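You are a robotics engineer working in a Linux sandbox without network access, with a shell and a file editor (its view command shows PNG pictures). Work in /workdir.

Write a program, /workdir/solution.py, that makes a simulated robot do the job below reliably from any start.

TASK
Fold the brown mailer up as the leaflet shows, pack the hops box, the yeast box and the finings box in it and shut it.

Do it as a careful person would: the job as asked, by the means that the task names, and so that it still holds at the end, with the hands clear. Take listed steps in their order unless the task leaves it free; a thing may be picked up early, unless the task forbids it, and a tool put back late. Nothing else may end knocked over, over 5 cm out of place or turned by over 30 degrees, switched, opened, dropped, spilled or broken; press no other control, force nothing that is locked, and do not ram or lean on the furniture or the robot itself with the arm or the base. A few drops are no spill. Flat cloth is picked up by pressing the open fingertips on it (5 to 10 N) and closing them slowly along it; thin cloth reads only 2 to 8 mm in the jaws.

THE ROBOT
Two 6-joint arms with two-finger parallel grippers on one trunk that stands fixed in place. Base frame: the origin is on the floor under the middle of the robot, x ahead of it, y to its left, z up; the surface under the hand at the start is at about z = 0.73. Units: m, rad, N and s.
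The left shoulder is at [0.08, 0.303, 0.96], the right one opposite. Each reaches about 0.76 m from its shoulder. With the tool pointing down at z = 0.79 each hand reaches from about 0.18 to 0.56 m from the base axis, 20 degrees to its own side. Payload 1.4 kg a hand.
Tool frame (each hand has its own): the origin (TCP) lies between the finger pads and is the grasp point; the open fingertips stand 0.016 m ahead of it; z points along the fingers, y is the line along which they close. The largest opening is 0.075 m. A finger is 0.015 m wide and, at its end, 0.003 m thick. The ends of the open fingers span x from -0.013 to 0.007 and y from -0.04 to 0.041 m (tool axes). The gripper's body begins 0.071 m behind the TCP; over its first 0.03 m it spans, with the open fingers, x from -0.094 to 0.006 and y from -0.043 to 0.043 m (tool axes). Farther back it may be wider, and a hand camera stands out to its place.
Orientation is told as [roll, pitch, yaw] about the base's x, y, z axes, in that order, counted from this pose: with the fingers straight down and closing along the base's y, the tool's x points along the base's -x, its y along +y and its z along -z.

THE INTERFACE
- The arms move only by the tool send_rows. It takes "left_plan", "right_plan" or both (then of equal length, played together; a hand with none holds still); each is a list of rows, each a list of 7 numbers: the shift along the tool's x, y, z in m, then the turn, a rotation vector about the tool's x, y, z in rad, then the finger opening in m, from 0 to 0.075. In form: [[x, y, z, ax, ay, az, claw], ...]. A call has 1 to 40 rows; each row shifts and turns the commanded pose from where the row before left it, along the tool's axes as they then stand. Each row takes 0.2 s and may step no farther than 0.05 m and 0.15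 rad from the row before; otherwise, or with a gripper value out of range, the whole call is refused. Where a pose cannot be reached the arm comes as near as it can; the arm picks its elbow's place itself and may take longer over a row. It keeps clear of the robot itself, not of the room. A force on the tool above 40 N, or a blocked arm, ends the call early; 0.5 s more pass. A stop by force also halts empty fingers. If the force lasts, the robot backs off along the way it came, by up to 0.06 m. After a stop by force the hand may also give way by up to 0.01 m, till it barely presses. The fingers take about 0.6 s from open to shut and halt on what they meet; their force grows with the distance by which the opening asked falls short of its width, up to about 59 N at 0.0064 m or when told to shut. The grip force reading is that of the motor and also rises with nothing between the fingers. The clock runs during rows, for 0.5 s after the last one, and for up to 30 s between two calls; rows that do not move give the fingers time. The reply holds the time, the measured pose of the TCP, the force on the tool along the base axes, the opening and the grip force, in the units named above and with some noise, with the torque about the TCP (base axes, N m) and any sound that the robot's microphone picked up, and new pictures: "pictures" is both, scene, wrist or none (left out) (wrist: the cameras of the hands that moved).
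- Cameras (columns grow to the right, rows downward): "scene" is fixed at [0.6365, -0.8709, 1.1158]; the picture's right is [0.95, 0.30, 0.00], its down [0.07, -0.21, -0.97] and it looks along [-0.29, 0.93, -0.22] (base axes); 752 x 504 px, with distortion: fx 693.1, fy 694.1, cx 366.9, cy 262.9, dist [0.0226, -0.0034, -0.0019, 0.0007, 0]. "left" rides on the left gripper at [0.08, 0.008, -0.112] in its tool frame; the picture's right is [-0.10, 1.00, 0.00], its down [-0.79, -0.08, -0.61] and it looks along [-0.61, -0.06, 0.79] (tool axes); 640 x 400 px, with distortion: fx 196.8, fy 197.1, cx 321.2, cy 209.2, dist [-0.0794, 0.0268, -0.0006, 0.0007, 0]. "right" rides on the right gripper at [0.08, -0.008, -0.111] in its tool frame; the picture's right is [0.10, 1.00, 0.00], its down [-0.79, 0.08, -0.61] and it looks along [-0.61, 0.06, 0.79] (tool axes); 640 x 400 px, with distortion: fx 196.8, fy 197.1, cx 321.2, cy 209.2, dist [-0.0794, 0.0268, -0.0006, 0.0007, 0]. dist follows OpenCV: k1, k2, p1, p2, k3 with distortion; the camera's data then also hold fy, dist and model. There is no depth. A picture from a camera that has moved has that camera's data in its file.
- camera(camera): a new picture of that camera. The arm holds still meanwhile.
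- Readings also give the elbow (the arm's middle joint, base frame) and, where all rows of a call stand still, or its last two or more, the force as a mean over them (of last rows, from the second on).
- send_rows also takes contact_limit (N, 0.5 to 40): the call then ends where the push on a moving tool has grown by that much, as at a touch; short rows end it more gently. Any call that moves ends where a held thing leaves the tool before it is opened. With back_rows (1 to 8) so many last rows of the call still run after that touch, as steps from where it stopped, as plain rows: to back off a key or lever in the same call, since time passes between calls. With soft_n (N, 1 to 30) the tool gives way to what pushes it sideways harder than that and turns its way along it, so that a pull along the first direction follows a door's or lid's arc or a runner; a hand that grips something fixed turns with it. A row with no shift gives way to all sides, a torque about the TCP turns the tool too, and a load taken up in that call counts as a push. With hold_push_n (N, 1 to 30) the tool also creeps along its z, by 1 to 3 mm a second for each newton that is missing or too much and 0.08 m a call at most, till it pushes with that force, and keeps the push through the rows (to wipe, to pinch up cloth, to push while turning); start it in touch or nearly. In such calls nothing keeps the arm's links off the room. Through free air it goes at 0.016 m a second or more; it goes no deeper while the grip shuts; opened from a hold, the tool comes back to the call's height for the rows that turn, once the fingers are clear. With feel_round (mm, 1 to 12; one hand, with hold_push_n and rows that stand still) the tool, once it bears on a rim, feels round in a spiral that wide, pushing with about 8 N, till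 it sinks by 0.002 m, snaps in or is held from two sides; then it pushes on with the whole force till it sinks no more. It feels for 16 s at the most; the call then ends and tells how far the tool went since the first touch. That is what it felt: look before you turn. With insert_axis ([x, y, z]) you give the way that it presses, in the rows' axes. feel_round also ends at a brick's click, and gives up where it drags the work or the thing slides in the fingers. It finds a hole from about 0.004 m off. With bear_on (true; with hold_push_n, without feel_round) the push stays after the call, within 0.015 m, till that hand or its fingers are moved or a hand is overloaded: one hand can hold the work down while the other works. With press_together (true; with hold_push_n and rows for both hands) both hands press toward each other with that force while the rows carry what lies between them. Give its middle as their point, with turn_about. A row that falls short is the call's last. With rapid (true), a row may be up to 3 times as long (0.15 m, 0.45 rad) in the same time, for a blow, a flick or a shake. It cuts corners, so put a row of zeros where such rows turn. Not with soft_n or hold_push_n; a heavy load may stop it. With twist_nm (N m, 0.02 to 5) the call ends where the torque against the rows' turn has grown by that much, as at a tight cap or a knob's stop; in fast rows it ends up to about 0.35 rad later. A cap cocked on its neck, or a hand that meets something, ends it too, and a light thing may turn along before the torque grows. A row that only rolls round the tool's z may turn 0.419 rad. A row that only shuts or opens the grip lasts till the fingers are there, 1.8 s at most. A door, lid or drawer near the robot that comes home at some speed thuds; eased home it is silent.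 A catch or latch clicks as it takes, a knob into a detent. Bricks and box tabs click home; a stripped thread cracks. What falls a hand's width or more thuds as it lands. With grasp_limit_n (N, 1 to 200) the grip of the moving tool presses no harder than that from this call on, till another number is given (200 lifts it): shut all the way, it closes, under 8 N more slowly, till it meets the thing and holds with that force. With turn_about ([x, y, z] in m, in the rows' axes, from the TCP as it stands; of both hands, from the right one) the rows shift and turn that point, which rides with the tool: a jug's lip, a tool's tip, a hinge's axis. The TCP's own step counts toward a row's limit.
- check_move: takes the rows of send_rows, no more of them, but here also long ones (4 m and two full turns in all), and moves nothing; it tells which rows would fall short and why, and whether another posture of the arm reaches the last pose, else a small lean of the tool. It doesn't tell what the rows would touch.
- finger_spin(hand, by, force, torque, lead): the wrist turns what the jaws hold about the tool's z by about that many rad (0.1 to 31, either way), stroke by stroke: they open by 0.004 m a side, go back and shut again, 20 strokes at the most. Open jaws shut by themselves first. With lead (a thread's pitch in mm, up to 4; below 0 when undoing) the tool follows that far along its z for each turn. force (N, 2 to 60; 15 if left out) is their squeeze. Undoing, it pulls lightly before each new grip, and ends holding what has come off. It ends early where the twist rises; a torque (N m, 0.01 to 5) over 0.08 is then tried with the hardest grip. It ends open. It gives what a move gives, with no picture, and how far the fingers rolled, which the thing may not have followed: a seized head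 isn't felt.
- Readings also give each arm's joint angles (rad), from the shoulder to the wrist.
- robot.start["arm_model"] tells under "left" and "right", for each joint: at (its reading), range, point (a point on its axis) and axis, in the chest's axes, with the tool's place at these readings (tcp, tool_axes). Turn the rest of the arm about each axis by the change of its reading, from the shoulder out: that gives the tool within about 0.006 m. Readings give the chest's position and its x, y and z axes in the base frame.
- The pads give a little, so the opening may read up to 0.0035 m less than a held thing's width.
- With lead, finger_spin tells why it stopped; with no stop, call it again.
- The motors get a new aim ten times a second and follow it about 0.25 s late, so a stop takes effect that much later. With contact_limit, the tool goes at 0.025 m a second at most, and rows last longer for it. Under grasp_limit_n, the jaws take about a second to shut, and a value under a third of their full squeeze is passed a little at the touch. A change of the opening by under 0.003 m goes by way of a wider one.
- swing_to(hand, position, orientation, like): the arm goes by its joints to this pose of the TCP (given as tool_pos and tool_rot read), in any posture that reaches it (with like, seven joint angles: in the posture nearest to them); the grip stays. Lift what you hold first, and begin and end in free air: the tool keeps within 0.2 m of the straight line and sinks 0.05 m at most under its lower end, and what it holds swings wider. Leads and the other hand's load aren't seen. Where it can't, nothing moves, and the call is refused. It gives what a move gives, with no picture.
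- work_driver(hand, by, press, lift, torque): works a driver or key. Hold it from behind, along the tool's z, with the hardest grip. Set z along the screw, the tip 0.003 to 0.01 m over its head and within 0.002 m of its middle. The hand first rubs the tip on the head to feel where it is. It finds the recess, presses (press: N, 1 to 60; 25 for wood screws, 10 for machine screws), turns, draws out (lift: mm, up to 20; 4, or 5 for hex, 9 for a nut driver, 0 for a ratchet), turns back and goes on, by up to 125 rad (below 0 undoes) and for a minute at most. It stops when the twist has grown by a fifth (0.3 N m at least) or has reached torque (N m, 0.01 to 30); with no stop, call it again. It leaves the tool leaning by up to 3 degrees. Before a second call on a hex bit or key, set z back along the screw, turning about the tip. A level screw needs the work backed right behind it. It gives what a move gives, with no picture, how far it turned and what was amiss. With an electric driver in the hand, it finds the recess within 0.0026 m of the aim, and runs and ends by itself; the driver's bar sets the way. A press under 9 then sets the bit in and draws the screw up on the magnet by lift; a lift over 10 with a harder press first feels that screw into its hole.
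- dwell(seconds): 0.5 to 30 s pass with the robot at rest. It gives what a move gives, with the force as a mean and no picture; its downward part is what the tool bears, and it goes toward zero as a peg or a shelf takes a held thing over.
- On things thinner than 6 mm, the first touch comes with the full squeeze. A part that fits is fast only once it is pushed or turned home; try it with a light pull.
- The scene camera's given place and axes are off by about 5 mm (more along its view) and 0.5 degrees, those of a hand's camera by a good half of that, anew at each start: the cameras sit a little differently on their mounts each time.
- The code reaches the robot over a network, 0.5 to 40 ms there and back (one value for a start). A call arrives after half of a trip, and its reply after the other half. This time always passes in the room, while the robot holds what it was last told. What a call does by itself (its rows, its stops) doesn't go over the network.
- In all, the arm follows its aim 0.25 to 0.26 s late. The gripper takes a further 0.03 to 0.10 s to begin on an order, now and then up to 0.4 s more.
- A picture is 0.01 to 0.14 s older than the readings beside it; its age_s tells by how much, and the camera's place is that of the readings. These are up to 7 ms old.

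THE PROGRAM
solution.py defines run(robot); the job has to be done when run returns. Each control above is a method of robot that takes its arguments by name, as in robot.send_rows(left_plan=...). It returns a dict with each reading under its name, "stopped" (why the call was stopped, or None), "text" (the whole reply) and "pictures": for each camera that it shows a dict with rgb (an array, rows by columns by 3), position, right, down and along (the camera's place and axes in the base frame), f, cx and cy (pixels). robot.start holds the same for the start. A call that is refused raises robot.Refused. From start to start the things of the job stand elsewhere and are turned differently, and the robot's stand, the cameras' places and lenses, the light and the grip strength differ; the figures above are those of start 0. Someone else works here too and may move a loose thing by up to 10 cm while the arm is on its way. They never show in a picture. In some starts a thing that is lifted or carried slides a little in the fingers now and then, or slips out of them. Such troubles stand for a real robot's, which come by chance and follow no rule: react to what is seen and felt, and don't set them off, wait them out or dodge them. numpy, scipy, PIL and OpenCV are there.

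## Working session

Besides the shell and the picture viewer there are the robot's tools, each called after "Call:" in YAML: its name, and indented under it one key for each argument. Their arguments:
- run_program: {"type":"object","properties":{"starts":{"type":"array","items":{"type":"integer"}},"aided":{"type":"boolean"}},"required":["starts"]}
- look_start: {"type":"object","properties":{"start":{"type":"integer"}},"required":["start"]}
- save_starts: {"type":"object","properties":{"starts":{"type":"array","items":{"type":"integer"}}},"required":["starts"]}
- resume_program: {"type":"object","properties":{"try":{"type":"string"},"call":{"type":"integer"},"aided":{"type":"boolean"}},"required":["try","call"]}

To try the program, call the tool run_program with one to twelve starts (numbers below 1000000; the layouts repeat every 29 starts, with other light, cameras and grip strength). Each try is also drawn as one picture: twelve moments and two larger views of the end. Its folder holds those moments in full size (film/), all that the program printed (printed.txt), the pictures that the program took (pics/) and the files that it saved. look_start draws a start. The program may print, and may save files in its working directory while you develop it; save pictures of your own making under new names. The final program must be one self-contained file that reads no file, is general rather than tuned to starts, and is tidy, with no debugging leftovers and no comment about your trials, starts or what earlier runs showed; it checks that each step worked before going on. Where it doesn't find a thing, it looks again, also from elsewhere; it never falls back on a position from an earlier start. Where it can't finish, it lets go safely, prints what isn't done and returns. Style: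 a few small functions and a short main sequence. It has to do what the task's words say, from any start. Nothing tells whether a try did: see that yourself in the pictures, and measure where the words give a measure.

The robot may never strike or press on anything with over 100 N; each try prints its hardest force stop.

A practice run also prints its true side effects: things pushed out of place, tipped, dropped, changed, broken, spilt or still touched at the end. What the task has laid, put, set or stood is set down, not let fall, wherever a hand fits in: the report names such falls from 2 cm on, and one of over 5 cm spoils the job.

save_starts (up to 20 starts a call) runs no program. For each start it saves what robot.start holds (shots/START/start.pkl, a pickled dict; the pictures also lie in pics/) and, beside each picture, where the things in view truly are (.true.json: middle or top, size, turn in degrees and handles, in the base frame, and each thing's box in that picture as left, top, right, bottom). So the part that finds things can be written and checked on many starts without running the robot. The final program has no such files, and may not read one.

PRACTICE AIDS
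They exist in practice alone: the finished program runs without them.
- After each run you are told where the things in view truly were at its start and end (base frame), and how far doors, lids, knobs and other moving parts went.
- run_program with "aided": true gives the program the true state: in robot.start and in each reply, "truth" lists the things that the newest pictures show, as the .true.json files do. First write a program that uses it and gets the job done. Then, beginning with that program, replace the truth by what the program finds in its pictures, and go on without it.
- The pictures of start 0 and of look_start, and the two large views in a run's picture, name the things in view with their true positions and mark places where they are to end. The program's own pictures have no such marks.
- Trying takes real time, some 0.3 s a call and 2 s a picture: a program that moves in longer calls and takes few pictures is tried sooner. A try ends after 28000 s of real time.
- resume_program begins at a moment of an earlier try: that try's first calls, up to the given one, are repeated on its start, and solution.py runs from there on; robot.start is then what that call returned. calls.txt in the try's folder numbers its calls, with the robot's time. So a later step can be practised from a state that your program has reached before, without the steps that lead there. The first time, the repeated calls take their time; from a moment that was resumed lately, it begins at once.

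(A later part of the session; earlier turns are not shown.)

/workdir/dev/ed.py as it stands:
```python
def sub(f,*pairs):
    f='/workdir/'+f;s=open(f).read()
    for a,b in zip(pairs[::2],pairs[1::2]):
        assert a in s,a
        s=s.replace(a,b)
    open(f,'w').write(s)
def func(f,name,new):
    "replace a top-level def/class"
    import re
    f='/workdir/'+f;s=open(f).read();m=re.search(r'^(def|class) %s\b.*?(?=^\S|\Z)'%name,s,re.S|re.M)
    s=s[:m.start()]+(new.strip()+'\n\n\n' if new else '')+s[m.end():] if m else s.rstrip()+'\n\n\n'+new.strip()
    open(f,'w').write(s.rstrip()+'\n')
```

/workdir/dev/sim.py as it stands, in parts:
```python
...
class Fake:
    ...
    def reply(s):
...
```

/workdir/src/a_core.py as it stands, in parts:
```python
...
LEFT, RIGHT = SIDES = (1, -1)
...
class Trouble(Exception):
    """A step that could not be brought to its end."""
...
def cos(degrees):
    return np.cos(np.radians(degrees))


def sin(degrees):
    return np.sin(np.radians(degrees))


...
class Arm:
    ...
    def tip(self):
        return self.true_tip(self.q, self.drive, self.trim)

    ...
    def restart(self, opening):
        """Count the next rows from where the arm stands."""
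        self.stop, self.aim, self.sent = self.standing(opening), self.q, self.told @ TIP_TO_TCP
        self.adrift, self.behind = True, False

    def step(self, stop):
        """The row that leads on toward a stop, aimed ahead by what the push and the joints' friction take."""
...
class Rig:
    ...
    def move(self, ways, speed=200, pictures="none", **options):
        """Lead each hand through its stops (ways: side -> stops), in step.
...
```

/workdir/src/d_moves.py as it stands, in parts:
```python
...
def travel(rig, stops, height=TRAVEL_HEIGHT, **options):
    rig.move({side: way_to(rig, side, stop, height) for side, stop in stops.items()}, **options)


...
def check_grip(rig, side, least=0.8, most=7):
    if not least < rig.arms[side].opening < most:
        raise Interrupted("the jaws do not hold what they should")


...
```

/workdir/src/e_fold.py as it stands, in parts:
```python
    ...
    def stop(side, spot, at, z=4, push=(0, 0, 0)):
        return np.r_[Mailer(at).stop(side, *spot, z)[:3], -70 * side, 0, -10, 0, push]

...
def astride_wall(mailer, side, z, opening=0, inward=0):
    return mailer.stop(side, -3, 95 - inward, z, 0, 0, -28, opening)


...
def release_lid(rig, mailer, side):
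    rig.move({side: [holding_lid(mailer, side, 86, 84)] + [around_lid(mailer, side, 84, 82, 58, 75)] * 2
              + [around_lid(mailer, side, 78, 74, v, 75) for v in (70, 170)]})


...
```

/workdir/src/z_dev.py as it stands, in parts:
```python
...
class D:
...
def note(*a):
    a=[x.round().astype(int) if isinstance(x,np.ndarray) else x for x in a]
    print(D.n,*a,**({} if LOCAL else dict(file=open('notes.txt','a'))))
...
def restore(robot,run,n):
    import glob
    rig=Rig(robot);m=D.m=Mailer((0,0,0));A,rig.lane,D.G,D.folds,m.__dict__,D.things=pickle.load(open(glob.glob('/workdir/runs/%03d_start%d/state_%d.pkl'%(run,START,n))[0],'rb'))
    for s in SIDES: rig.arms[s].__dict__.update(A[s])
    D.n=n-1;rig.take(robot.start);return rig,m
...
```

```bash
cd /workdir/dev && python - <<'E'
from ed import *
func('src/e_fold.py','roll_side_again','''
def roll_side_again(rig, mailer, side):
    """Raise a side flap that has sprung open, press its top flat and stroke it down over the ears."""
    def on_outer_wall(turn, radius=56, lean=-55, opening=75, down=0):
        return mailer.stop(side, -3, 98.3 + radius * cos(turn) + 1.5 * sin(turn), 1.5 + radius * sin(turn) - 1.5 * cos(turn),
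                           0, lean, -28, opening, 1, (0, -1 - down / 6, -down))

    slope = max(mailer.folds["outer", side] - 17, 7)
    travel(rig, {side: on_outer_wall(0.8 * slope, 100)}, 150)
    rig.move({side: [on_outer_wall(turn) for turn in np.linspace(slope, 90, 6)]}, speed=90)  #D raised
    for steps in (((52, -72, 38), (33, -72, 38, 4), (33, -72, 38, 17), (33, -72, 38, 17)),
                  ((38, -68, 38), (46, -50, 32), (47, -33, 28), (41, -12, 28), (20, 0, 30))):
        rig.move({side: [on_outer_wall(90, *step) for step in steps]}, speed=30)  #D rolled
''')
E
./par "x26 365 0 0 con=0" "fr=85 wall=(50,36,68)" "fr=85 wall=(16,25,67)" "fr=85 wall=(50,36,68) off=(0,3,4)" "fr=82 wall=(50,36,68) off=(0,-3,-4)" | grep -E "==|raised|rolled|Error|line|#"
```

```text
== fr=85 wall=(50,36,68)
8   raised l e[-1  1 -1] w75 F0 g0 r e[-1  0  0] w3 F0 g0 m [0 0 0] FR=85 BA=90 LI=-10 lt=36 li=68
9   # !LJ4 3
9   rolled l e[-1  0  5] w39 F0 g0 r e[-1 -2  0] w3 F0 g0 m [ 0 -2  0] FR=85 BA=91 LI=-10 lt=36 li=71
10   rolled l e[ 2 -2  1] w30 F0 g0 r e[-1 -2  0] w3 F0 g0 m [ 1 -2  0] FR=85 BA=91 LI=-10 lt=56 li=103
== fr=85 wall=(16,25,67)
8   raised l e[ 0  1 -2] w75 F0 g0 r e[-2  0  0] w3 F0 g0 m [0 0 0] FR=85 BA=92 LI=-11 lt=27 li=74
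9   # !LJ4 3
9   rolled l e[0 0 6] w39 F0 g0 r e[-1 -2  0] w3 F0 g0 m [ 1 -2  0] FR=85 BA=92 LI=-11 lt=28 li=78
10   rolled l e[ 2 -2  1] w30 F0 g0 r e[-1 -2  0] w3 F0 g0 m [ 1 -2  0] FR=85 BA=92 LI=-11 lt=45 li=113
== fr=85 wall=(50,36,68) off=(0,3,4)
8   raised l e[-1  0 -1] w75 F0 g0 r e[-1  0  0] w3 F0 g0 m [0 0 0] FR=85 BA=90 LI=-10 lt=36 li=68
9   # !LJ4 5
9   rolled l e[-2  1  0] w39 F0 g0 r e[-1 -1  0] w3 F0 g0 m [ 0 -1  0] FR=85 BA=90 LI=-10 lt=51 li=71
10   rolled l e[ 2 -3  2] w30 F0 g0 r e[-1 -1  0] w3 F0 g0 m [ 1 -1  0] FR=85 BA=91 LI=-11 lt=55 li=102
== fr=82 wall=(50,36,68) off=(0,-3,-4)
8   raised l e[ 0  3 -3] w75 F0 g0 r e[-1 -1  0] w3 F0 g0 m [ 0 -1  0] FR=82 BA=91 LI=-10 lt=37 li=68
9   # !LJ4 1
9   rolled l e[ 3  1 10] w39 F0 g0 r e[ 0 -3  0] w3 F0 g0 m [ 1 -4  0] FR=82 BA=91 LI=-10 lt=35 li=71
10   rolled l e[2 0 1] w30 F0 g0 r e[-1 -3  0] w3 F0 g0 m [ 2 -3  0] FR=83 BA=91 LI=-11 lt=56 li=104
```

```bash
cd /workdir/dev && python - <<'E'
from ed import *
func('src/e_fold.py','roll_side_again','''
def roll_side_again(rig, mailer, side):
    """Take a side flap that has sprung open between the jaws, and bring it over the ears."""
    def on_outer_wall(turn, radius=56, lean=-55, opening=75):
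        return mailer.stop(side, -3, 98.3 + radius * cos(turn) + 1.5 * sin(turn), 1.5 + radius * sin(turn) - 1.5 * cos(turn),
                           0, lean, -28, opening, 1)

    slope = max(mailer.folds["outer", side] - 17, 7)
    steps = ((56, -52, 50), (55, -50, 29), (49, -33, 28), (39, -12, 28), (20, 0, 30))
    travel(rig, {side: on_outer_wall(0.8 * slope, 100)}, 150)
    rig.move({side: [on_outer_wall(turn) for turn in np.linspace(slope, 90, 6)]}, speed=90)  #D raised
    rig.move({side: [on_outer_wall(90, *step) for step in steps]}, speed=30)  #D rolled
''')
E
cat > x27.py <<'E'
def trial(robot):
    rig,m=restore(robot,67,129);side=LEFT;D.n=139
    for a in rig.arms.values(): a.restart(0)
    arm=rig.arms[side];arm.step(astride_wall(m,side,16))
    def go(tag,z,opening,lean=0,speed=20,n=1,**kw):
        s=m.stop(side,-3,95-sin(-lean)*(70-z)*kw.pop('pivot',0.5),z,0,lean,-28,opening)
        rig.move({side:[s]*n},speed=speed,pictures='scene' if tag else 'none',**kw)
        if tag: note(tag,z,lean,'w %.1f'%arm.opening,[round(D.folds[k,side],1) for k in('outer','top','inner')],arm.tip[:3,3]-s[:3],rig.reply['left_ft_force'],rig.reply['left_finger_force'],D.folds['front'])
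        if rig.clicks: raise Trouble('clicked')
    for f in (14,28):
        go('',58,11);go('high',58,0,n=4,grasp_limit_n=f);go('stroke%d'%f,42,0,speed=6)
    for w in (9.5,9,8.5):
        go('',58,13,grasp_limit_n=200);go('',58,w,n=2);go('pos%.1f'%w,40,w,speed=8);go('pos',20,w,speed=8)
    for lean in (-8,-16,8):
        go('',56,18,lean);go('lean',56,0,lean,n=4,grasp_limit_n=14);go('stroke',40,0,lean,speed=6)
        go('',25,18);go('sq',31,0,n=4,speed=10,grasp_limit_n=40);go('',30,10.5,n=2);go('usual',16,0,speed=6,grasp_limit_n=14)
E
cd ..; ./mk x27
```

```text
(no output)
```

Call:
resume_program:
  try: "067_start3"
  call: 139
  aided: true

```text
start 3: the program ran to its end; ended at 568 s after 41 calls; force stops 1, the hardest at 40 N; side effects: refill box lid is still touched; refill box flap is still touched; refill box left side is still touched; refill box left inner is still touched; picture: runs/068_start3/film.png
truly, at the start (base frame, m): brown mailer middle [0.289, -0.109, 0.731], turned -91.0 degrees; hops box middle [0.313, 0.207, 0.738], turned 43.0 degrees; brown mailer inside top [0.293, -0.109, 0.733], turned -91.0 degrees; yeast box middle [0.392, -0.338, 0.738], turned 120.0 degrees; finings box middle [0.542, -0.362, 0.738], turned -2.0 degrees; brown mailer left outer wall middle [0.292, 0.024, 0.731], turned to 0.0 degrees (shut 90.0, open 0.0); brown mailer right outer wall middle [0.286, -0.242, 0.731], turned to 0.0 degrees (shut 90.0, open 0.0); brown mailer left wall top middle [0.293, 0.062, 0.731], turned to 0.0 degrees (shut 90.0, open 0.0); brown mailer right wall top middle [0.285, -0.28, 0.731], turned to 0.0 degrees (shut 90.0, open 0.0); brown mailer left inner wall middle [0.294, 0.099, 0.731], turned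 to 0.0 degrees (shut 90.0, open 0.0); brown mailer right inner wall middle [0.284, -0.317, 0.731], turned to 0.0 degrees (shut 90.0, open 0.0); brown mailer left front ear middle [0.198, 0.016, 0.731], turned to -0.0 degrees (shut 90.0, open 0.0); brown mailer right back ear middle [0.381, -0.234, 0.731], turned to 0.0 degrees (shut 90.0, open 0.0); brown mailer left back ear middle [0.387, 0.011, 0.731], turned to 0.0 degrees (shut 90.0, open 0.0); brown mailer right front ear middle [0.191, -0.229, 0.731], turned to -0.0 degrees (shut 90.0, open 0.0); brown mailer front wall middle [0.193, -0.107, 0.731], turned to 0.0 degrees (shut 90.0, open 0.0)
truly, at the end (base frame, m): brown mailer middle [0.36, 0.009, 0.732], turned -90.0 degrees; hops box middle [0.621, 0.217, 0.738], turned -8.0 degrees; brown mailer inside top [0.364, 0.009, 0.733], turned -90.0 degrees; yeast box middle [0.401, -0.347, 0.738], turned 171.0 degrees; finings box middle [0.542, -0.362, 0.738], turned -2.0 degrees; brown mailer left outer wall middle [0.36, 0.107, 0.766], turned to 90.3 degrees (shut 90.0, open 0.0); brown mailer left inner wall middle [0.36, 0.101, 0.77], turned to 118.6 degrees (shut 90.0, open 0.0); brown mailer left back ear middle [0.395, 0.104, 0.766], turned to 90.0 degrees (shut 90.0, open 0.0); brown mailer left wall top middle [0.36, 0.104, 0.802], turned to 61.1 degrees (shut 90.0, open 0.0); brown mailer left front ear middle [0.321, 0.104, 0.768], turned to 90.0 degrees (shut 90.0, open 0.0); brown mailer right lid wing middle [0.437, -0.104, 0.86], turned to -0.0 degrees (shut 90.0, open 0.0); brown mailer lid middle [0.436, 0.009, 0.859], turned to -7.6 degrees (shut 90.0, open 0.0); brown mailer tuck flap middle [0.453, 0.009, 0.949], turned to 0.5 degrees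 (shut 90.0, open 0.0); brown mailer back wall middle [0.424, 0.009, 0.766], turned to 87.1 degrees (shut 90.0, open 0.0); brown mailer front wall middle [0.294, 0.008, 0.766], turned to 82.4 degrees (shut 90.0, open 0.0); brown mailer left lid wing middle [0.437, 0.122, 0.86], turned to -2.2 degrees (shut 90.0, open 0.0)
truly, parts that move: brown mailer left outer wall turns from 90 (shut) to 0 (open) degrees: 0 at the start, 0 to 90.4 on the way, 90.3 at the end; brown mailer right outer wall turns from 90 (shut) to 0 (open) degrees: 0 at the start, -0.3 to 7.8 on the way, 0.7 at the end; brown mailer left wall top turns from 90 (shut) to 0 (open) degrees: 0 at the start, 0 to 67.1 on the way, 61.1 at the end; brown mailer right wall top turns from 90 (shut) to 0 (open) degrees: 0 at the start, -0.3 to 0.2 on the way, -0.2 at the end; brown mailer left inner wall turns from 90 (shut) to 0 (open) degrees: 0 at the start, -0.1 to 121.4 on the way, 118.6 at the end; brown mailer right inner wall turns from 90 (shut) to 0 (open) degrees: 0 at the start, 0 to 0.4 on the way, 0.2 at the end; brown mailer left front ear turns from 90 (shut) to 0 (open) degrees: -0 at the start, -2.7 to 157 on the way, 90 at the end; brown mailer right back ear turns from 90 (shut) to 0 (open) degrees: 0 at the start, -2.8 to 155.6 on the way, 91.4 at the end
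```

```bash
cd /workdir; ./nt 068_start3
```

```text
141 high 58 0 w 8.7 [90.4, 58.5, 120.5] [-4 2 -3] [-3.2, 1.1, -4.7] 11.1 82.4
142 stroke14 42 0 w 8.7 [90.4, 60.8, 118.8] [-6 5 0] [-5.9, 4.1, 16.3] 11.3 82.4
144 high 58 0 w 8.1 [90.4, 58.1, 121.4] [-4 4 -3] [3.6, -3.0, 0.5] 36.0 82.1
145 stroke28 42 0 w 8.4 [90.4, 60.2, 119.4] [-4 5 2] [-8.8, 3.2, 23.9] 24.8 82.2
148 pos9.5 40 0 w 8.7 [90.4, 59.4, 120.2] [ 1 3 -1] [-1.7, -0.1, 6.8] 14.3 82.3
149 pos 20 0 w 8.4 [90.4, 59.2, 120.4] [ 1 3 -2] [-3.8, 1.7, 3.8] 43.9 82.4
152 pos9.0 40 0 w 8.7 [90.4, 59.4, 120.2] [-1 3 -1] [-5.4, 4.0, 4.1] 14.9 82.4
153 pos 20 0 w 12.9 [90.1, 59.0, 117.0] [ 1 2 -1] [-2.4, 1.9, 3.8] 0.2 82.4
155 # stopped in row 2 (left hand): the held thing left the tool
156 # stopped in row 3 (left hand): the held thing left the tool
157 # stopped in row 2 (left hand): the held thing left the tool
158 pos8.5 40 0 w 9.2 [90.4, 60.2, 119.4] [-1 4 3] [-2.2, 1.8, 11.7] 7.3 82.3
159 pos 20 0 w 9.2 [90.3, 61.1, 118.5] [1 2 6] [-1.2, 2.1, 13.0] 7.3 82.4
161 lean 56 -8 w 12.3 [90.2, 55.5, 119.8] [-6 5 -1] [-1.0, -0.1, 0.4] 11.4 82.3
162 stroke 40 -8 w 11.8 [90.3, 56.7, 119.4] [-4 3 1] [-1.9, 0.6, 7.8] 8.7 82.3
164 sq 31 0 w 8.4 [90.4, 59.0, 120.6] [-3 3 -1] [-0.6, 0.0, -5.1] 38.1 82.3
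166 usual 16 0 w 8.4 [90.3, 60.7, 118.9] [-3 4 7] [-9.3, 3.3, 29.5] 30.8 82.4
168 lean 56 -16 w 19.3 [89.7, 52.3, 115.3] [-8 8 -4] [-1.5, -1.0, -5.2] 10.1 82.4
169 stroke 40 -16 w 18.5 [89.8, 53.7, 115.4] [-3 5 0] [-3.5, 0.9, 2.4] 12.1 82.4
171 sq 31 0 w 8.4 [90.4, 58.8, 120.8] [-4 4 0] [4.1, -0.8, -3.3] 37.6 82.3
173 usual 16 0 w 8.4 [90.4, 60.6, 119.1] [-2 4 7] [-8.9, 4.8, 29.0] 33.8 82.4
175 lean 56 8 w 11.8 [90.4, 58.9, 120.5] [-7 5 -2] [-0.1, 2.4, -4.2] 9.4 82.1
176 stroke 40 8 w 11.5 [90.4, 60.4, 119.3] [-1 -1 2] [-2.3, 1.6, 1.7] 14.7 82.2
178 sq 31 0 w 8.4 [90.4, 58.9, 120.6] [-5 2 -1] [1.9, -1.9, -5.0] 39.0 82.2
180 usual 16 0 w 9.0 [90.3, 61.1, 118.6] [-2 2 6] [-6.7, 3.1, 23.5] 17.9 82.4
```

```bash
cd /workdir/dev && python - <<'E'
from ed import *
func('src/e_fold.py','lock_wall','''
def lock_wall(rig, mailer, side):
    """Squeeze a rolled wall till its tabs are over their slots and stroke them home; whether they click."""
    steps, clicks = [(25, 24, 7), (27, 18, 4), (29, 12, 1)] + [(31, 0, 0)] * 4, rig.clicks
    rig.move({side: [astride_wall(mailer, side, *step) for step in steps]}, speed=10, grasp_limit_n=40)  #D squeezed
    check_grip(rig, side, 6, 13)
    rig.move({side: [astride_wall(mailer, side, 30, 10.5)] * 2})
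    rig.move({side: [astride_wall(mailer, side, 16)]}, speed=6, grasp_limit_n=14)  #D stroked
    return rig.clicks > clicks


def lock_with_front_wall_held(rig, mailer, side):
    """Lock a wall that is in the jaws, while the other hand stands the front wall up so that its ear lies low."""
    def around_front(slope, opening=0, height=48, down=0):
        return mailer.stop(-side, -61.4 - height * cos(slope), 62, height, -90, 90 - slope, -30, opening, push=(0, 0, -down))

    rig.move({side: [astride_wall(mailer, side, 22)]})
    release_lid(rig, mailer, -side)
    travel(rig, {-side: around_front(84, 36, 95)})
    rig.move({-side: [around_front(84, opening) for opening in (36, 0, 0, 0)]}, speed=100)  #D front held
    check_grip(rig, -side)
    rig.move({side: [astride_wall(mailer, side, 22, 24, 7)] * 2, -side: [around_front(84), around_front(92, down=6)]}, speed=20)  #D front upright
    lock_wall(rig, mailer, side)
    rig.move({-side: [around_front(88, 30, height) for height in (48, 48, 48, 100)]})
''')
E
cat > x27.py <<'E'
def trial(robot):
    rig,m=restore(robot,67,129);side=LEFT;D.n=139
    for a in rig.arms.values(): a.restart(0)
    arm=rig.arms[side];arm.step(astride_wall(m,side,16))
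    rig.arms[-1].step(pickle.load(open('/workdir/runs/067_start3/log.pkl','rb'))[138]['stops'][-1])
    lock_with_front_wall_held(rig,m,side)
E
cd ..; ./mk x27
```

```text
(no output)
```

Call:
resume_program:
  try: "067_start3"
  call: 139
  aided: true

```text
start 3: the program ran to its end; ended at 479 s after 3 calls; force stops 1, the hardest at 48 N; side effects: refill box left side is still touched; refill box left inner is still touched; refill box right dust is still touched; picture: runs/069_start3/film.png
truly, at the start (base frame, m): brown mailer middle [0.289, -0.109, 0.731], turned -91.0 degrees; hops box middle [0.313, 0.207, 0.738], turned 43.0 degrees; brown mailer inside top [0.293, -0.109, 0.733], turned -91.0 degrees; yeast box middle [0.392, -0.338, 0.738], turned 120.0 degrees; finings box middle [0.542, -0.362, 0.738], turned -2.0 degrees; brown mailer left outer wall middle [0.292, 0.024, 0.731], turned to 0.0 degrees (shut 90.0, open 0.0); brown mailer right outer wall middle [0.286, -0.242, 0.731], turned to 0.0 degrees (shut 90.0, open 0.0); brown mailer left wall top middle [0.293, 0.062, 0.731], turned to 0.0 degrees (shut 90.0, open 0.0); brown mailer right wall top middle [0.285, -0.28, 0.731], turned to 0.0 degrees (shut 90.0, open 0.0); brown mailer left inner wall middle [0.294, 0.099, 0.731], turned to 0.0 degrees (shut 90.0, open 0.0); brown mailer right inner wall middle [0.284, -0.317, 0.731], turned to 0.0 degrees (shut 90.0, open 0.0); brown mailer left front ear middle [0.198, 0.016, 0.731], turned to -0.0 degrees (shut 90.0, open 0.0); brown mailer right back ear middle [0.381, -0.234, 0.731], turned to 0.0 degrees (shut 90.0, open 0.0); brown mailer left back ear middle [0.387, 0.011, 0.731], turned to 0.0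 degrees (shut 90.0, open 0.0); brown mailer right front ear middle [0.191, -0.229, 0.731], turned to -0.0 degrees (shut 90.0, open 0.0); brown mailer front wall middle [0.193, -0.107, 0.731], turned to 0.0 degrees (shut 90.0, open 0.0)
truly, at the end (base frame, m): brown mailer middle [0.364, 0.023, 0.732], turned -93.0 degrees; hops box middle [0.621, 0.217, 0.738], turned -8.0 degrees; brown mailer inside top [0.368, 0.022, 0.733], turned -93.0 degrees; yeast box middle [0.401, -0.347, 0.738], turned 171.0 degrees; finings box middle [0.542, -0.362, 0.738], turned -2.0 degrees; brown mailer left outer wall middle [0.37, 0.121, 0.766], turned to 90.4 degrees (shut 90.0, open 0.0); brown mailer left inner wall middle [0.369, 0.114, 0.77], turned to 116.9 degrees (shut 90.0, open 0.0); brown mailer left front ear middle [0.331, 0.119, 0.768], turned to 90.0 degrees (shut 90.0, open 0.0); brown mailer left wall top middle [0.369, 0.117, 0.802], turned to 62.9 degrees (shut 90.0, open 0.0); brown mailer right lid wing middle [0.395, -0.069, 0.859], turned to 84.2 degrees (shut 90.0, open 0.0); brown mailer front wall middle [0.299, 0.026, 0.766], turned to 82.7 degrees (shut 90.0, open 0.0); brown mailer right front ear middle [0.321, -0.068, 0.768], turned to 93.6 degrees (shut 90.0, open 0.0); brown mailer back wall middle [0.427, 0.019, 0.766], turned to 87.4 degrees (shut 90.0, open 0.0); brown mailer left lid wing middle [0.432, 0.132, 0.861], turned to -2.0 degrees (shut 90.0, open 0.0); brown mailer right back ear middle [0.395, -0.073, 0.766], turned to 91.3 degrees (shut 90.0, open 0.0); brown mailer lid middle [0.425, 0.019, 0.86], turned to 6.2 degrees (shut 90.0, open 0.0)
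truly, parts that move: brown mailer left outer wall turns from 90 (shut) to 0 (open) degrees: 0 at the start, 0 to 90.4 on the way, 90.4 at the end; brown mailer right outer wall turns from 90 (shut) to 0 (open) degrees: 0 at the start, 0 to 0 on the way, 0 at the end; brown mailer left wall top turns from 90 (shut) to 0 (open) degrees: 0 at the start, 0 to 64.3 on the way, 62.9 at the end; brown mailer right wall top turns from 90 (shut) to 0 (open) degrees: 0 at the start, 0 to 0 on the way, 0 at the end; brown mailer left inner wall turns from 90 (shut) to 0 (open) degrees: 0 at the start, 0 to 116.9 on the way, 116.9 at the end; brown mailer right inner wall turns from 90 (shut) to 0 (open) degrees: 0 at the start, 0 to 0 on the way, 0 at the end; brown mailer left front ear turns from 90 (shut) to 0 (open) degrees: -0 at the start, -0 to 90 on the way, 90 at the end; brown mailer right back ear turns from 90 (shut) to 0 (open) degrees: 0 at the start, 0 to 91.4 on the way, 91.3 at the end
Traceback (most recent call last):
  File "solution.py", line 1575, in move
    _move(self,ways,**kw)
    ~~~~~^^^^^^^^^^^^^^^^
  File "solution.py", line 315, in move
    raise Interrupted("the arm was stopped")
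<run_path>.Interrupted: the arm was stopped
```

```bash
cd /workdir; W=200 ./nt 069_start3
```

```text
142 # the left forearm leant on something, up to 15 N / stopped in row 11 (right hand): the force on the tool passed its limit at 48 N ; the commanded pose is now the m
```

```bash
cd /workdir && ls && cat mk final && wc -l src/*.py && cat src/a_core.py
```

```text
__pycache__
cache
dev
final
mk
nt
pics
runs
shots
solution.py
src
src_048
start0
v
#!/bin/bash
cat /workdir/src/[a-z]_*.py /workdir/dev/$1.py > /workdir/solution.py; python -m py_compile /workdir/solution.py
#!/usr/bin/env python
import glob,re,py_compile
s=''.join(open(f).read() for f in sorted(glob.glob('/workdir/src/[a-y]_*.py')))
s='\n'.join(re.sub(r'  #D .*','',l) for l in s.split('\n') if not l.endswith('#D'))
open('/workdir/solution.py','w').write(s);py_compile.compile('/workdir/solution.py',doraise=True)
print(len(s.split('\n')),'lines; long:',sum(len(l)>120 for l in s.split('\n')))
  329 src/a_core.py
  291 src/b_card.py
   83 src/c_things.py
  124 src/d_moves.py
   38 src/d_survey.py
  342 src/e_fold.py
  186 src/f_pack.py
  111 src/g_shut.py
   36 src/h_main.py
   78 src/z_dev.py
 1618 total
"""Fold the brown mailer, pack the three boxes in it and shut it.

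Lengths are in mm and angles in degrees, except for joints (rad). The mailer's own axes are
u (toward the lid), v (to the left) and z (up from the table), from the middle of its base.
A side is +1 for left and -1 for right; most moves are written for the left and mirrored.
"""
import re
from contextlib import suppress
from functools import cached_property
from itertools import product

import cv2
import numpy as np
from scipy.ndimage import map_coordinates
from scipy.spatial.transform import Rotation

LEFT, RIGHT = SIDES = (1, -1)
SIDE_NAME = {LEFT: "left", RIGHT: "right"}
TABLE_HEIGHT = 730.0


class Trouble(Exception):
    """A step that could not be brought to its end."""


class Interrupted(Trouble):
    """A move that was stopped, or a grip that caught nothing; the step may be tried again."""


# ---------------------------------------------------------------- geometry

def frame(origin=(0, 0, 0), axes=np.eye(3)):
    matrix = np.eye(4)
    matrix[:3, :3], matrix[:3, 3] = axes, origin
    return matrix


def turned(vector):
    return cv2.Rodrigues(np.asarray(vector, float))[0]


def nudge(six):
    """The frame of a shift (first three numbers) and a rotation vector (last three)."""
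    return frame(six[:3], turned(six[3:]))


def on_table(x, y, yaw):
    return frame((x, y, 0), turned((0, 0, np.radians(yaw))))


def carry(matrix, points):
    return np.asarray(points, float) @ matrix[:3, :3].T + matrix[:3, 3]


def difference(start, end):
    """Shift and rotation vector that lead from one frame to another, in the axes of the first."""
    step = np.linalg.inv(start) @ end
    return np.r_[step[:3, 3], Rotation.from_matrix(step[:3, :3]).as_rotvec()]


def cos(degrees):
    return np.cos(np.radians(degrees))


def sin(degrees):
    return np.sin(np.radians(degrees))


def blend(key, table):
    """The values of a table, interpolated between its keys."""
    return [np.interp(key, list(table), column) for column in zip(*table.values())]


def sample(image, spots):
    """The values of an image at these spots (column, row)."""
    if image.ndim == 3:
        return np.stack([sample(layer, spots) for layer in np.moveaxis(image, 2, 0)], -1)
    return map_coordinates(image, [spots[..., 1], spots[..., 0]], order=1, mode="nearest")


def in_mm(position):
    """A position as the robot tells it, in mm and counted from the table top."""
    return np.asarray(position, float) * 1000 - (0, 0, TABLE_HEIGHT)


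# ---------------------------------------------------------------- arms

FINGERS_DOWN = np.diag([-1.0, 1.0, -1.0])
TIP_TO_TCP = frame((0, 0, -16))
WRIST_TO_TIP = np.array([44, 0, 182.5])
CAMERA_END = (100, 0, -135)
HAND_PARTS = (((10, 37, 0), (-70, 35, -87), (12, 50, -45), (8, 60, -87)),
              ((8, 0, -85), (8, 60, -85), (-10, 60, -140), (-10, 0, -140)))
CHEST_CORNER = (170, 392, 150)
JOINT_LOW = np.array([-2.583, -1.536, 0.45, -1.536, 0.035, -2.059])
JOINT_HIGH = np.array([3.019, 2.059, 3.054, 1.536, 3.107, 2.059])
STIFFNESS = np.array([300, 300, 300, 20, 20, 10]) * 1000
FRICTION_LAG = np.array([0.5, 3, 1.5, 8, 7.5, 11]) / 1000
# Errors of an arm: joint offsets, place of its foot, place of its camera, sag and backlash.
TRIM_USUAL = np.r_[np.zeros(18), 4, 2, 8, 4, 2, 2, -1.3, -1, 0, -2.2, -2.1, -3.5] / 1000
TRIM_SPREAD = np.r_[0.02, 0.015, 0.015, [0.04] * 3, 12, 8, 6, 0.006, 0.006, 1e-4, [3] * 3, [0.006] * 3,
                    [0.008] * 4, [0.002] * 2, [0.001] * 6]


def hand_axes(yaw, lean, pitch):
    """Yaw turns the jaws, lean tilts the pads, and pitch swings the fingers in the pads' plane."""
    return Rotation.from_euler("ZXY", (yaw, lean, pitch), degrees=True).as_matrix() @ FINGERS_DOWN


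def hand_frame(stop):
    """The fingertips' frame at a stop: x, y, z, yaw, lean, pitch, opening and the push (N) along x, y, z."""
    return frame(stop[:3], hand_axes(*stop[3:6]))


def opened(stop, opening):
    return np.r_[stop[:6], opening, stop[7:]]


def at_height(stop, z):
    """The same stop at another height, in free air."""
    return np.r_[stop[:2], z, stop[3:7], 0, 0, 0]


class Arm:
    """Kinematics of one arm, with the errors of its readings."""

    def __init__(self, side, reply):
        self.side, self.name = side, SIDE_NAME[side]
        self.foot = frame((60, 300 * side, 960 - TABLE_HEIGHT))
        self.trim = TRIM_USUAL.copy()
        self.drive = np.zeros(6)
        self.table_tint, self.way_back = None, []
        self.read(reply)
        self.restart(self.opening)

    def forward(self, q):
        """The fingertips' frame at these joint angles, seen from the arm's foot."""
        links = (((0, 0, 0), (0, 0, -self.side * q[0])), ((20, 0, 0), (0, q[1], 0)),
                 ((0, 0, 264), (0, q[2], 0)), ((-60, 0, 245), (0, q[3], 0)),
                 ((0, 0, 74), (self.side * (np.pi / 2 - q[4]), 0, 0)), ((0, 0, 0), (0, 0, -self.side * q[5])))
        place, axes = np.zeros(3), np.eye(3)
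        for offset, rotation in links:
            place, axes = place + axes @ offset, axes @ turned(rotation)
        return frame(place + axes @ WRIST_TO_TIP, axes)

    def inverse(self, tip):
        """The joint angles for a fingertip frame that is given from the arm's foot."""
        wrist, fingers, up = carry(tip, -WRIST_TO_TIP), tip[:3, 2], np.array([0, 0, 1.0])
        heading = np.arctan2(wrist[1], wrist[0])
        out = np.array([np.cos(heading), np.sin(heading), 0])
        sideways = np.arcsin(np.clip(fingers @ np.cross(up, out), -1, 1))
        dip = np.arctan2(fingers @ out, fingers[2]) % (2 * np.pi)
        reach, height = wrist @ out - 20 - 74 * np.sin(dip), wrist[2] - 74 * np.cos(dip)
        upper, fore, kink = 264, np.hypot(60, 245), np.arctan2(60, 245)
        bend = np.arccos(np.clip((reach ** 2 + height ** 2 - upper ** 2 - fore ** 2) / (2 * upper * fore), -1, 1))
        shoulder = np.arctan2(reach, height) - np.arctan2(fore * np.sin(bend), upper + fore * np.cos(bend))
        unrolled = out * np.cos(dip) - up * np.sin(dip)
        roll = np.arctan2(np.cross(unrolled, tip[:3, 0]) @ fingers, unrolled @ tip[:3, 0])
        return np.array([-self.side * heading, shoulder, bend + kink, dip - shoulder - bend - kink,
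                         np.pi / 2 + self.side * sideways, -self.side * roll])

    @staticmethod
    def joint_errors(q, drive, trim):
        dip = q[1] + q[2] + q[3]
        load = np.array([np.sin(q[1]), np.sin(q[1] + q[2]), np.sin(dip), -np.cos(q[4]) * np.cos(dip)])
        sag = trim[18:22] * load + np.r_[0, 0, trim[22:24]] * np.tanh(25 * load)
        return trim[:6] + np.r_[0, sag, 0] + trim[24:] * drive

    def true_tip(self, q, drive, trim):
        return self.foot @ nudge(trim[6:12]) @ self.forward(q + self.joint_errors(q, drive, trim))

    def joints_for(self, stop):
        """The joint readings at which the fingertips truly are at a stop."""
        q = self.inverse(np.linalg.inv(self.foot @ nudge(self.trim[6:12])) @ hand_frame(stop))
        return q - self.joint_errors(q, self.drive, self.trim)

    def give(self, q, push):
        """How far the soft joints give when the fingertips push with this force."""
        if not push.any():
            return 0
        levers = np.array([self.forward(q + step)[:3, 3] for step in np.eye(6) / 1000]) - self.forward(q)[:3, 3]
        return levers * 1000 @ push / STIFFNESS

    def room(self, stop):
        """How far (rad) the joints stay from their limits at a stop, and the camera (dm) from the robot's chest."""
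        q = self.joints_for(stop)
        camera = carry(hand_frame(stop), CAMERA_END)
        return min(*(q - JOINT_LOW), *(JOINT_HIGH - q), (np.abs(camera) - CHEST_CORNER).max() / 100)

    def read(self, reply):
        axes = Rotation.from_euler("xyz", reply[self.name + "_tool_rot"]).as_matrix() @ FINGERS_DOWN
        self.told = frame(in_mm(reply[self.name + "_tool_pos"]), axes) @ np.linalg.inv(TIP_TO_TCP)
        self.q = self.inverse(np.linalg.inv(self.foot) @ self.told)
        self.opening = reply[self.name + "_gripper_width"] * 1000

    @property
    def tip(self):
        return self.true_tip(self.q, self.drive, self.trim)

    def standing(self, opening):
        """The stop at which the hand now is."""
        angles = Rotation.from_matrix(self.tip[:3, :3] @ FINGERS_DOWN).as_euler("ZXY", degrees=True)
        return np.r_[self.tip[:3, 3], angles, opening, 0, 0, 0]

    def restart(self, opening):
        """Count the next rows from where the arm stands."""
        self.stop, self.aim, self.sent = self.standing(opening), self.q, self.told @ TIP_TO_TCP
        self.adrift, self.behind = True, False

    def step(self, stop):
        """The row that leads on toward a stop, aimed ahead by what the push and the joints' friction take."""
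        turn = self.joints_for(stop) - self.aim
        haste = max(1, np.abs(turn).max() / 0.16)
        q, self.drive = self.aim + turn / haste, np.clip(self.drive + turn / 0.004, -1, 1)
        target = self.foot @ self.forward(q + FRICTION_LAG * self.drive + self.give(q, stop[7:])) @ TIP_TO_TCP
        step = difference(self.sent, target)
        rows = max(1, np.linalg.norm(step[:3]) / 49, np.linalg.norm(step[3:]) / 0.148)
        self.stop, self.aim, self.sent, self.behind = stop, q, self.sent @ nudge(step / rows), haste * rows > 1
        return np.r_[step[:3] / rows / 1000, step[3:] / rows, np.clip(stop[6], 0, 75) / 1000].tolist()


class Picture:
    """A picture, with the camera's place as well as it is known."""

    def __init__(self, data, arm=None):
        self.rgb, self.arm = np.asarray(data["rgb"]), arm
        self.lens = np.array([[data["f"], 0, data["cx"]], [0, data.get("fy", data["f"]), data["cy"]], [0, 0, 1.0]])
        self.distortion = np.array(data.get("dist", np.zeros(5)), float)
        self.mount = frame(in_mm(data["position"]), np.array([data["right"], data["down"], data["along"]]).T)
        if arm:
            self.mount = np.linalg.inv(arm.told) @ self.mount
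            self.q, self.drive, self.opening = arm.q, arm.drive, arm.opening

    @cached_property
    def logs(self):
        return np.log(cv2.GaussianBlur(self.rgb.astype(np.float32), (0, 0), 0.7) + 6)

    @cached_property
    def edges(self):
        return Edges(self)

    @cached_property
    def hand_mask(self):
        """The pixels that the camera's own open hand covers."""
        mask = np.zeros(self.rgb.shape[:2], np.uint8)
        for part, side in product(HAND_PARTS, SIDES):
            cv2.fillConvexPoly(mask, cv2.convexHull(np.int32(self.project(self.mount, np.multiply(part, (1, side, 1))))), 1)
        return mask

    def camera(self, trim=None):
        if not self.arm:
            return self.mount
        trim = self.arm.trim if trim is None else trim
        return self.arm.true_tip(self.q, self.drive, trim) @ self.mount @ nudge(trim[12:18])

    def project(self, camera, points):
        seen = (points - camera[:3, 3]) @ camera[:3, :3]
        depth = np.maximum(seen[..., 2], 1.0)
        x, y = seen[..., 0] / depth, seen[..., 1] / depth
        k1, k2, p1, p2, k3 = self.distortion
        r = np.minimum(x * x + y * y, 6.0)
        gain = 1 + r * (k1 + r * (k2 + r * k3))
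        x, y = x * gain + 2 * p1 * x * y + p2 * (r + 2 * x * x), y * gain + p1 * (r + 2 * y * y) + 2 * p2 * x * y
        return np.stack([x, y], -1) * np.diag(self.lens)[:2] + self.lens[:2, 2]

    def shows(self, pixels, border=4):
        return ((pixels > border) & (pixels < np.array(self.rgb.shape[1::-1]) - 1 - border)).all(-1)


class Rig:
    """Both arms and the cameras. The lane is the y along which the mailer is worked on."""

    def __init__(self, robot):
        self.robot, self.reply = robot, robot.start
        self.arms = {side: Arm(side, robot.start) for side in SIDES}
        self.lane, self.clicks = 0, 0

    def take(self, reply):
        self.reply = reply
        self.clicks += reply["text"].count("click")
        for arm in self.arms.values():
            arm.read(reply)

    def pictures(self):
        arms = {arm.name: arm for arm in self.arms.values()}
        return [Picture(data, arms.get(name)) for name, data in self.reply["pictures"].items()]

    def path(self, ways, speed):
        """The hands' stops for each row of a move."""
        starts = [self.arms[side].stop for side in ways]
        for ends in zip(*ways.values()):
            legs = np.abs(np.subtract(ends, starts))
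            rows = np.maximum(np.linalg.norm(legs[:, :3], axis=1) / (0.2 * speed), legs[:, 3:6].sum(1) / 7)
            for share in np.linspace(0, 1, int(max(rows + legs[:, 7:] @ (0.3, 0.3, 0.1))) + 2)[1:]:
                yield [opened(a + (b - a) * share, b[6]) for a, b in zip(starts, ends)]
            starts = ends

    def move(self, ways, speed=200, pictures="none", **options):
        """Lead each hand through its stops (ways: side -> stops), in step.

        The robot also stops where card gives way between the jaws; such a move is taken up again."""
        arms, path = [self.arms[side] for side in ways], list(self.path(ways, speed))
        while path:
            plans, done = {arm.name + "_plan": [] for arm in arms}, [0]
            while done[-1] < len(path) and len(done) <= 40:
                for arm, stop in zip(arms, path[done[-1]]):
                    plans[arm.name + "_plan"].append(arm.step(stop))
                done.append(done[-1] + (not any(arm.behind for arm in arms)))
            self.take(self.robot.send_rows(pictures=pictures if done[-1] == len(path) else "none", **plans, **options))
            cut = re.search(r"stopped in row (\d+).*left the tool", self.reply["text"])
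            for arm in self.arms.values():
                if self.reply["stopped"] or arm.name + " hand out of reach" in self.reply["text"]:
                    arm.restart(arm.stop[6])
            if self.reply["stopped"] and "left the tool" not in self.reply["text"]:
                raise Interrupted("the arm was stopped")
            path = path[done[int(cut[1]) if cut else -1]:]

    def swing(self, side, stop):
        """Go to a stop in free air by the joints; this also fixes the pose that rows count from."""
        arm = self.arms[side]
        arm.adrift, arm.behind = False, True
        while arm.behind:
            arm.step(opened(stop, arm.stop[6]))
        position = (arm.sent[:3, 3] + (0, 0, TABLE_HEIGHT)) / 1000
        angles = Rotation.from_matrix(arm.sent[:3, :3] @ FINGERS_DOWN).as_euler("xyz")
        self.take(self.robot.swing_to(hand=arm.name, position=position.tolist(), orientation=angles.tolist()))

    def wait(self, seconds):
        self.take(self.robot.dwell(seconds=seconds))
```

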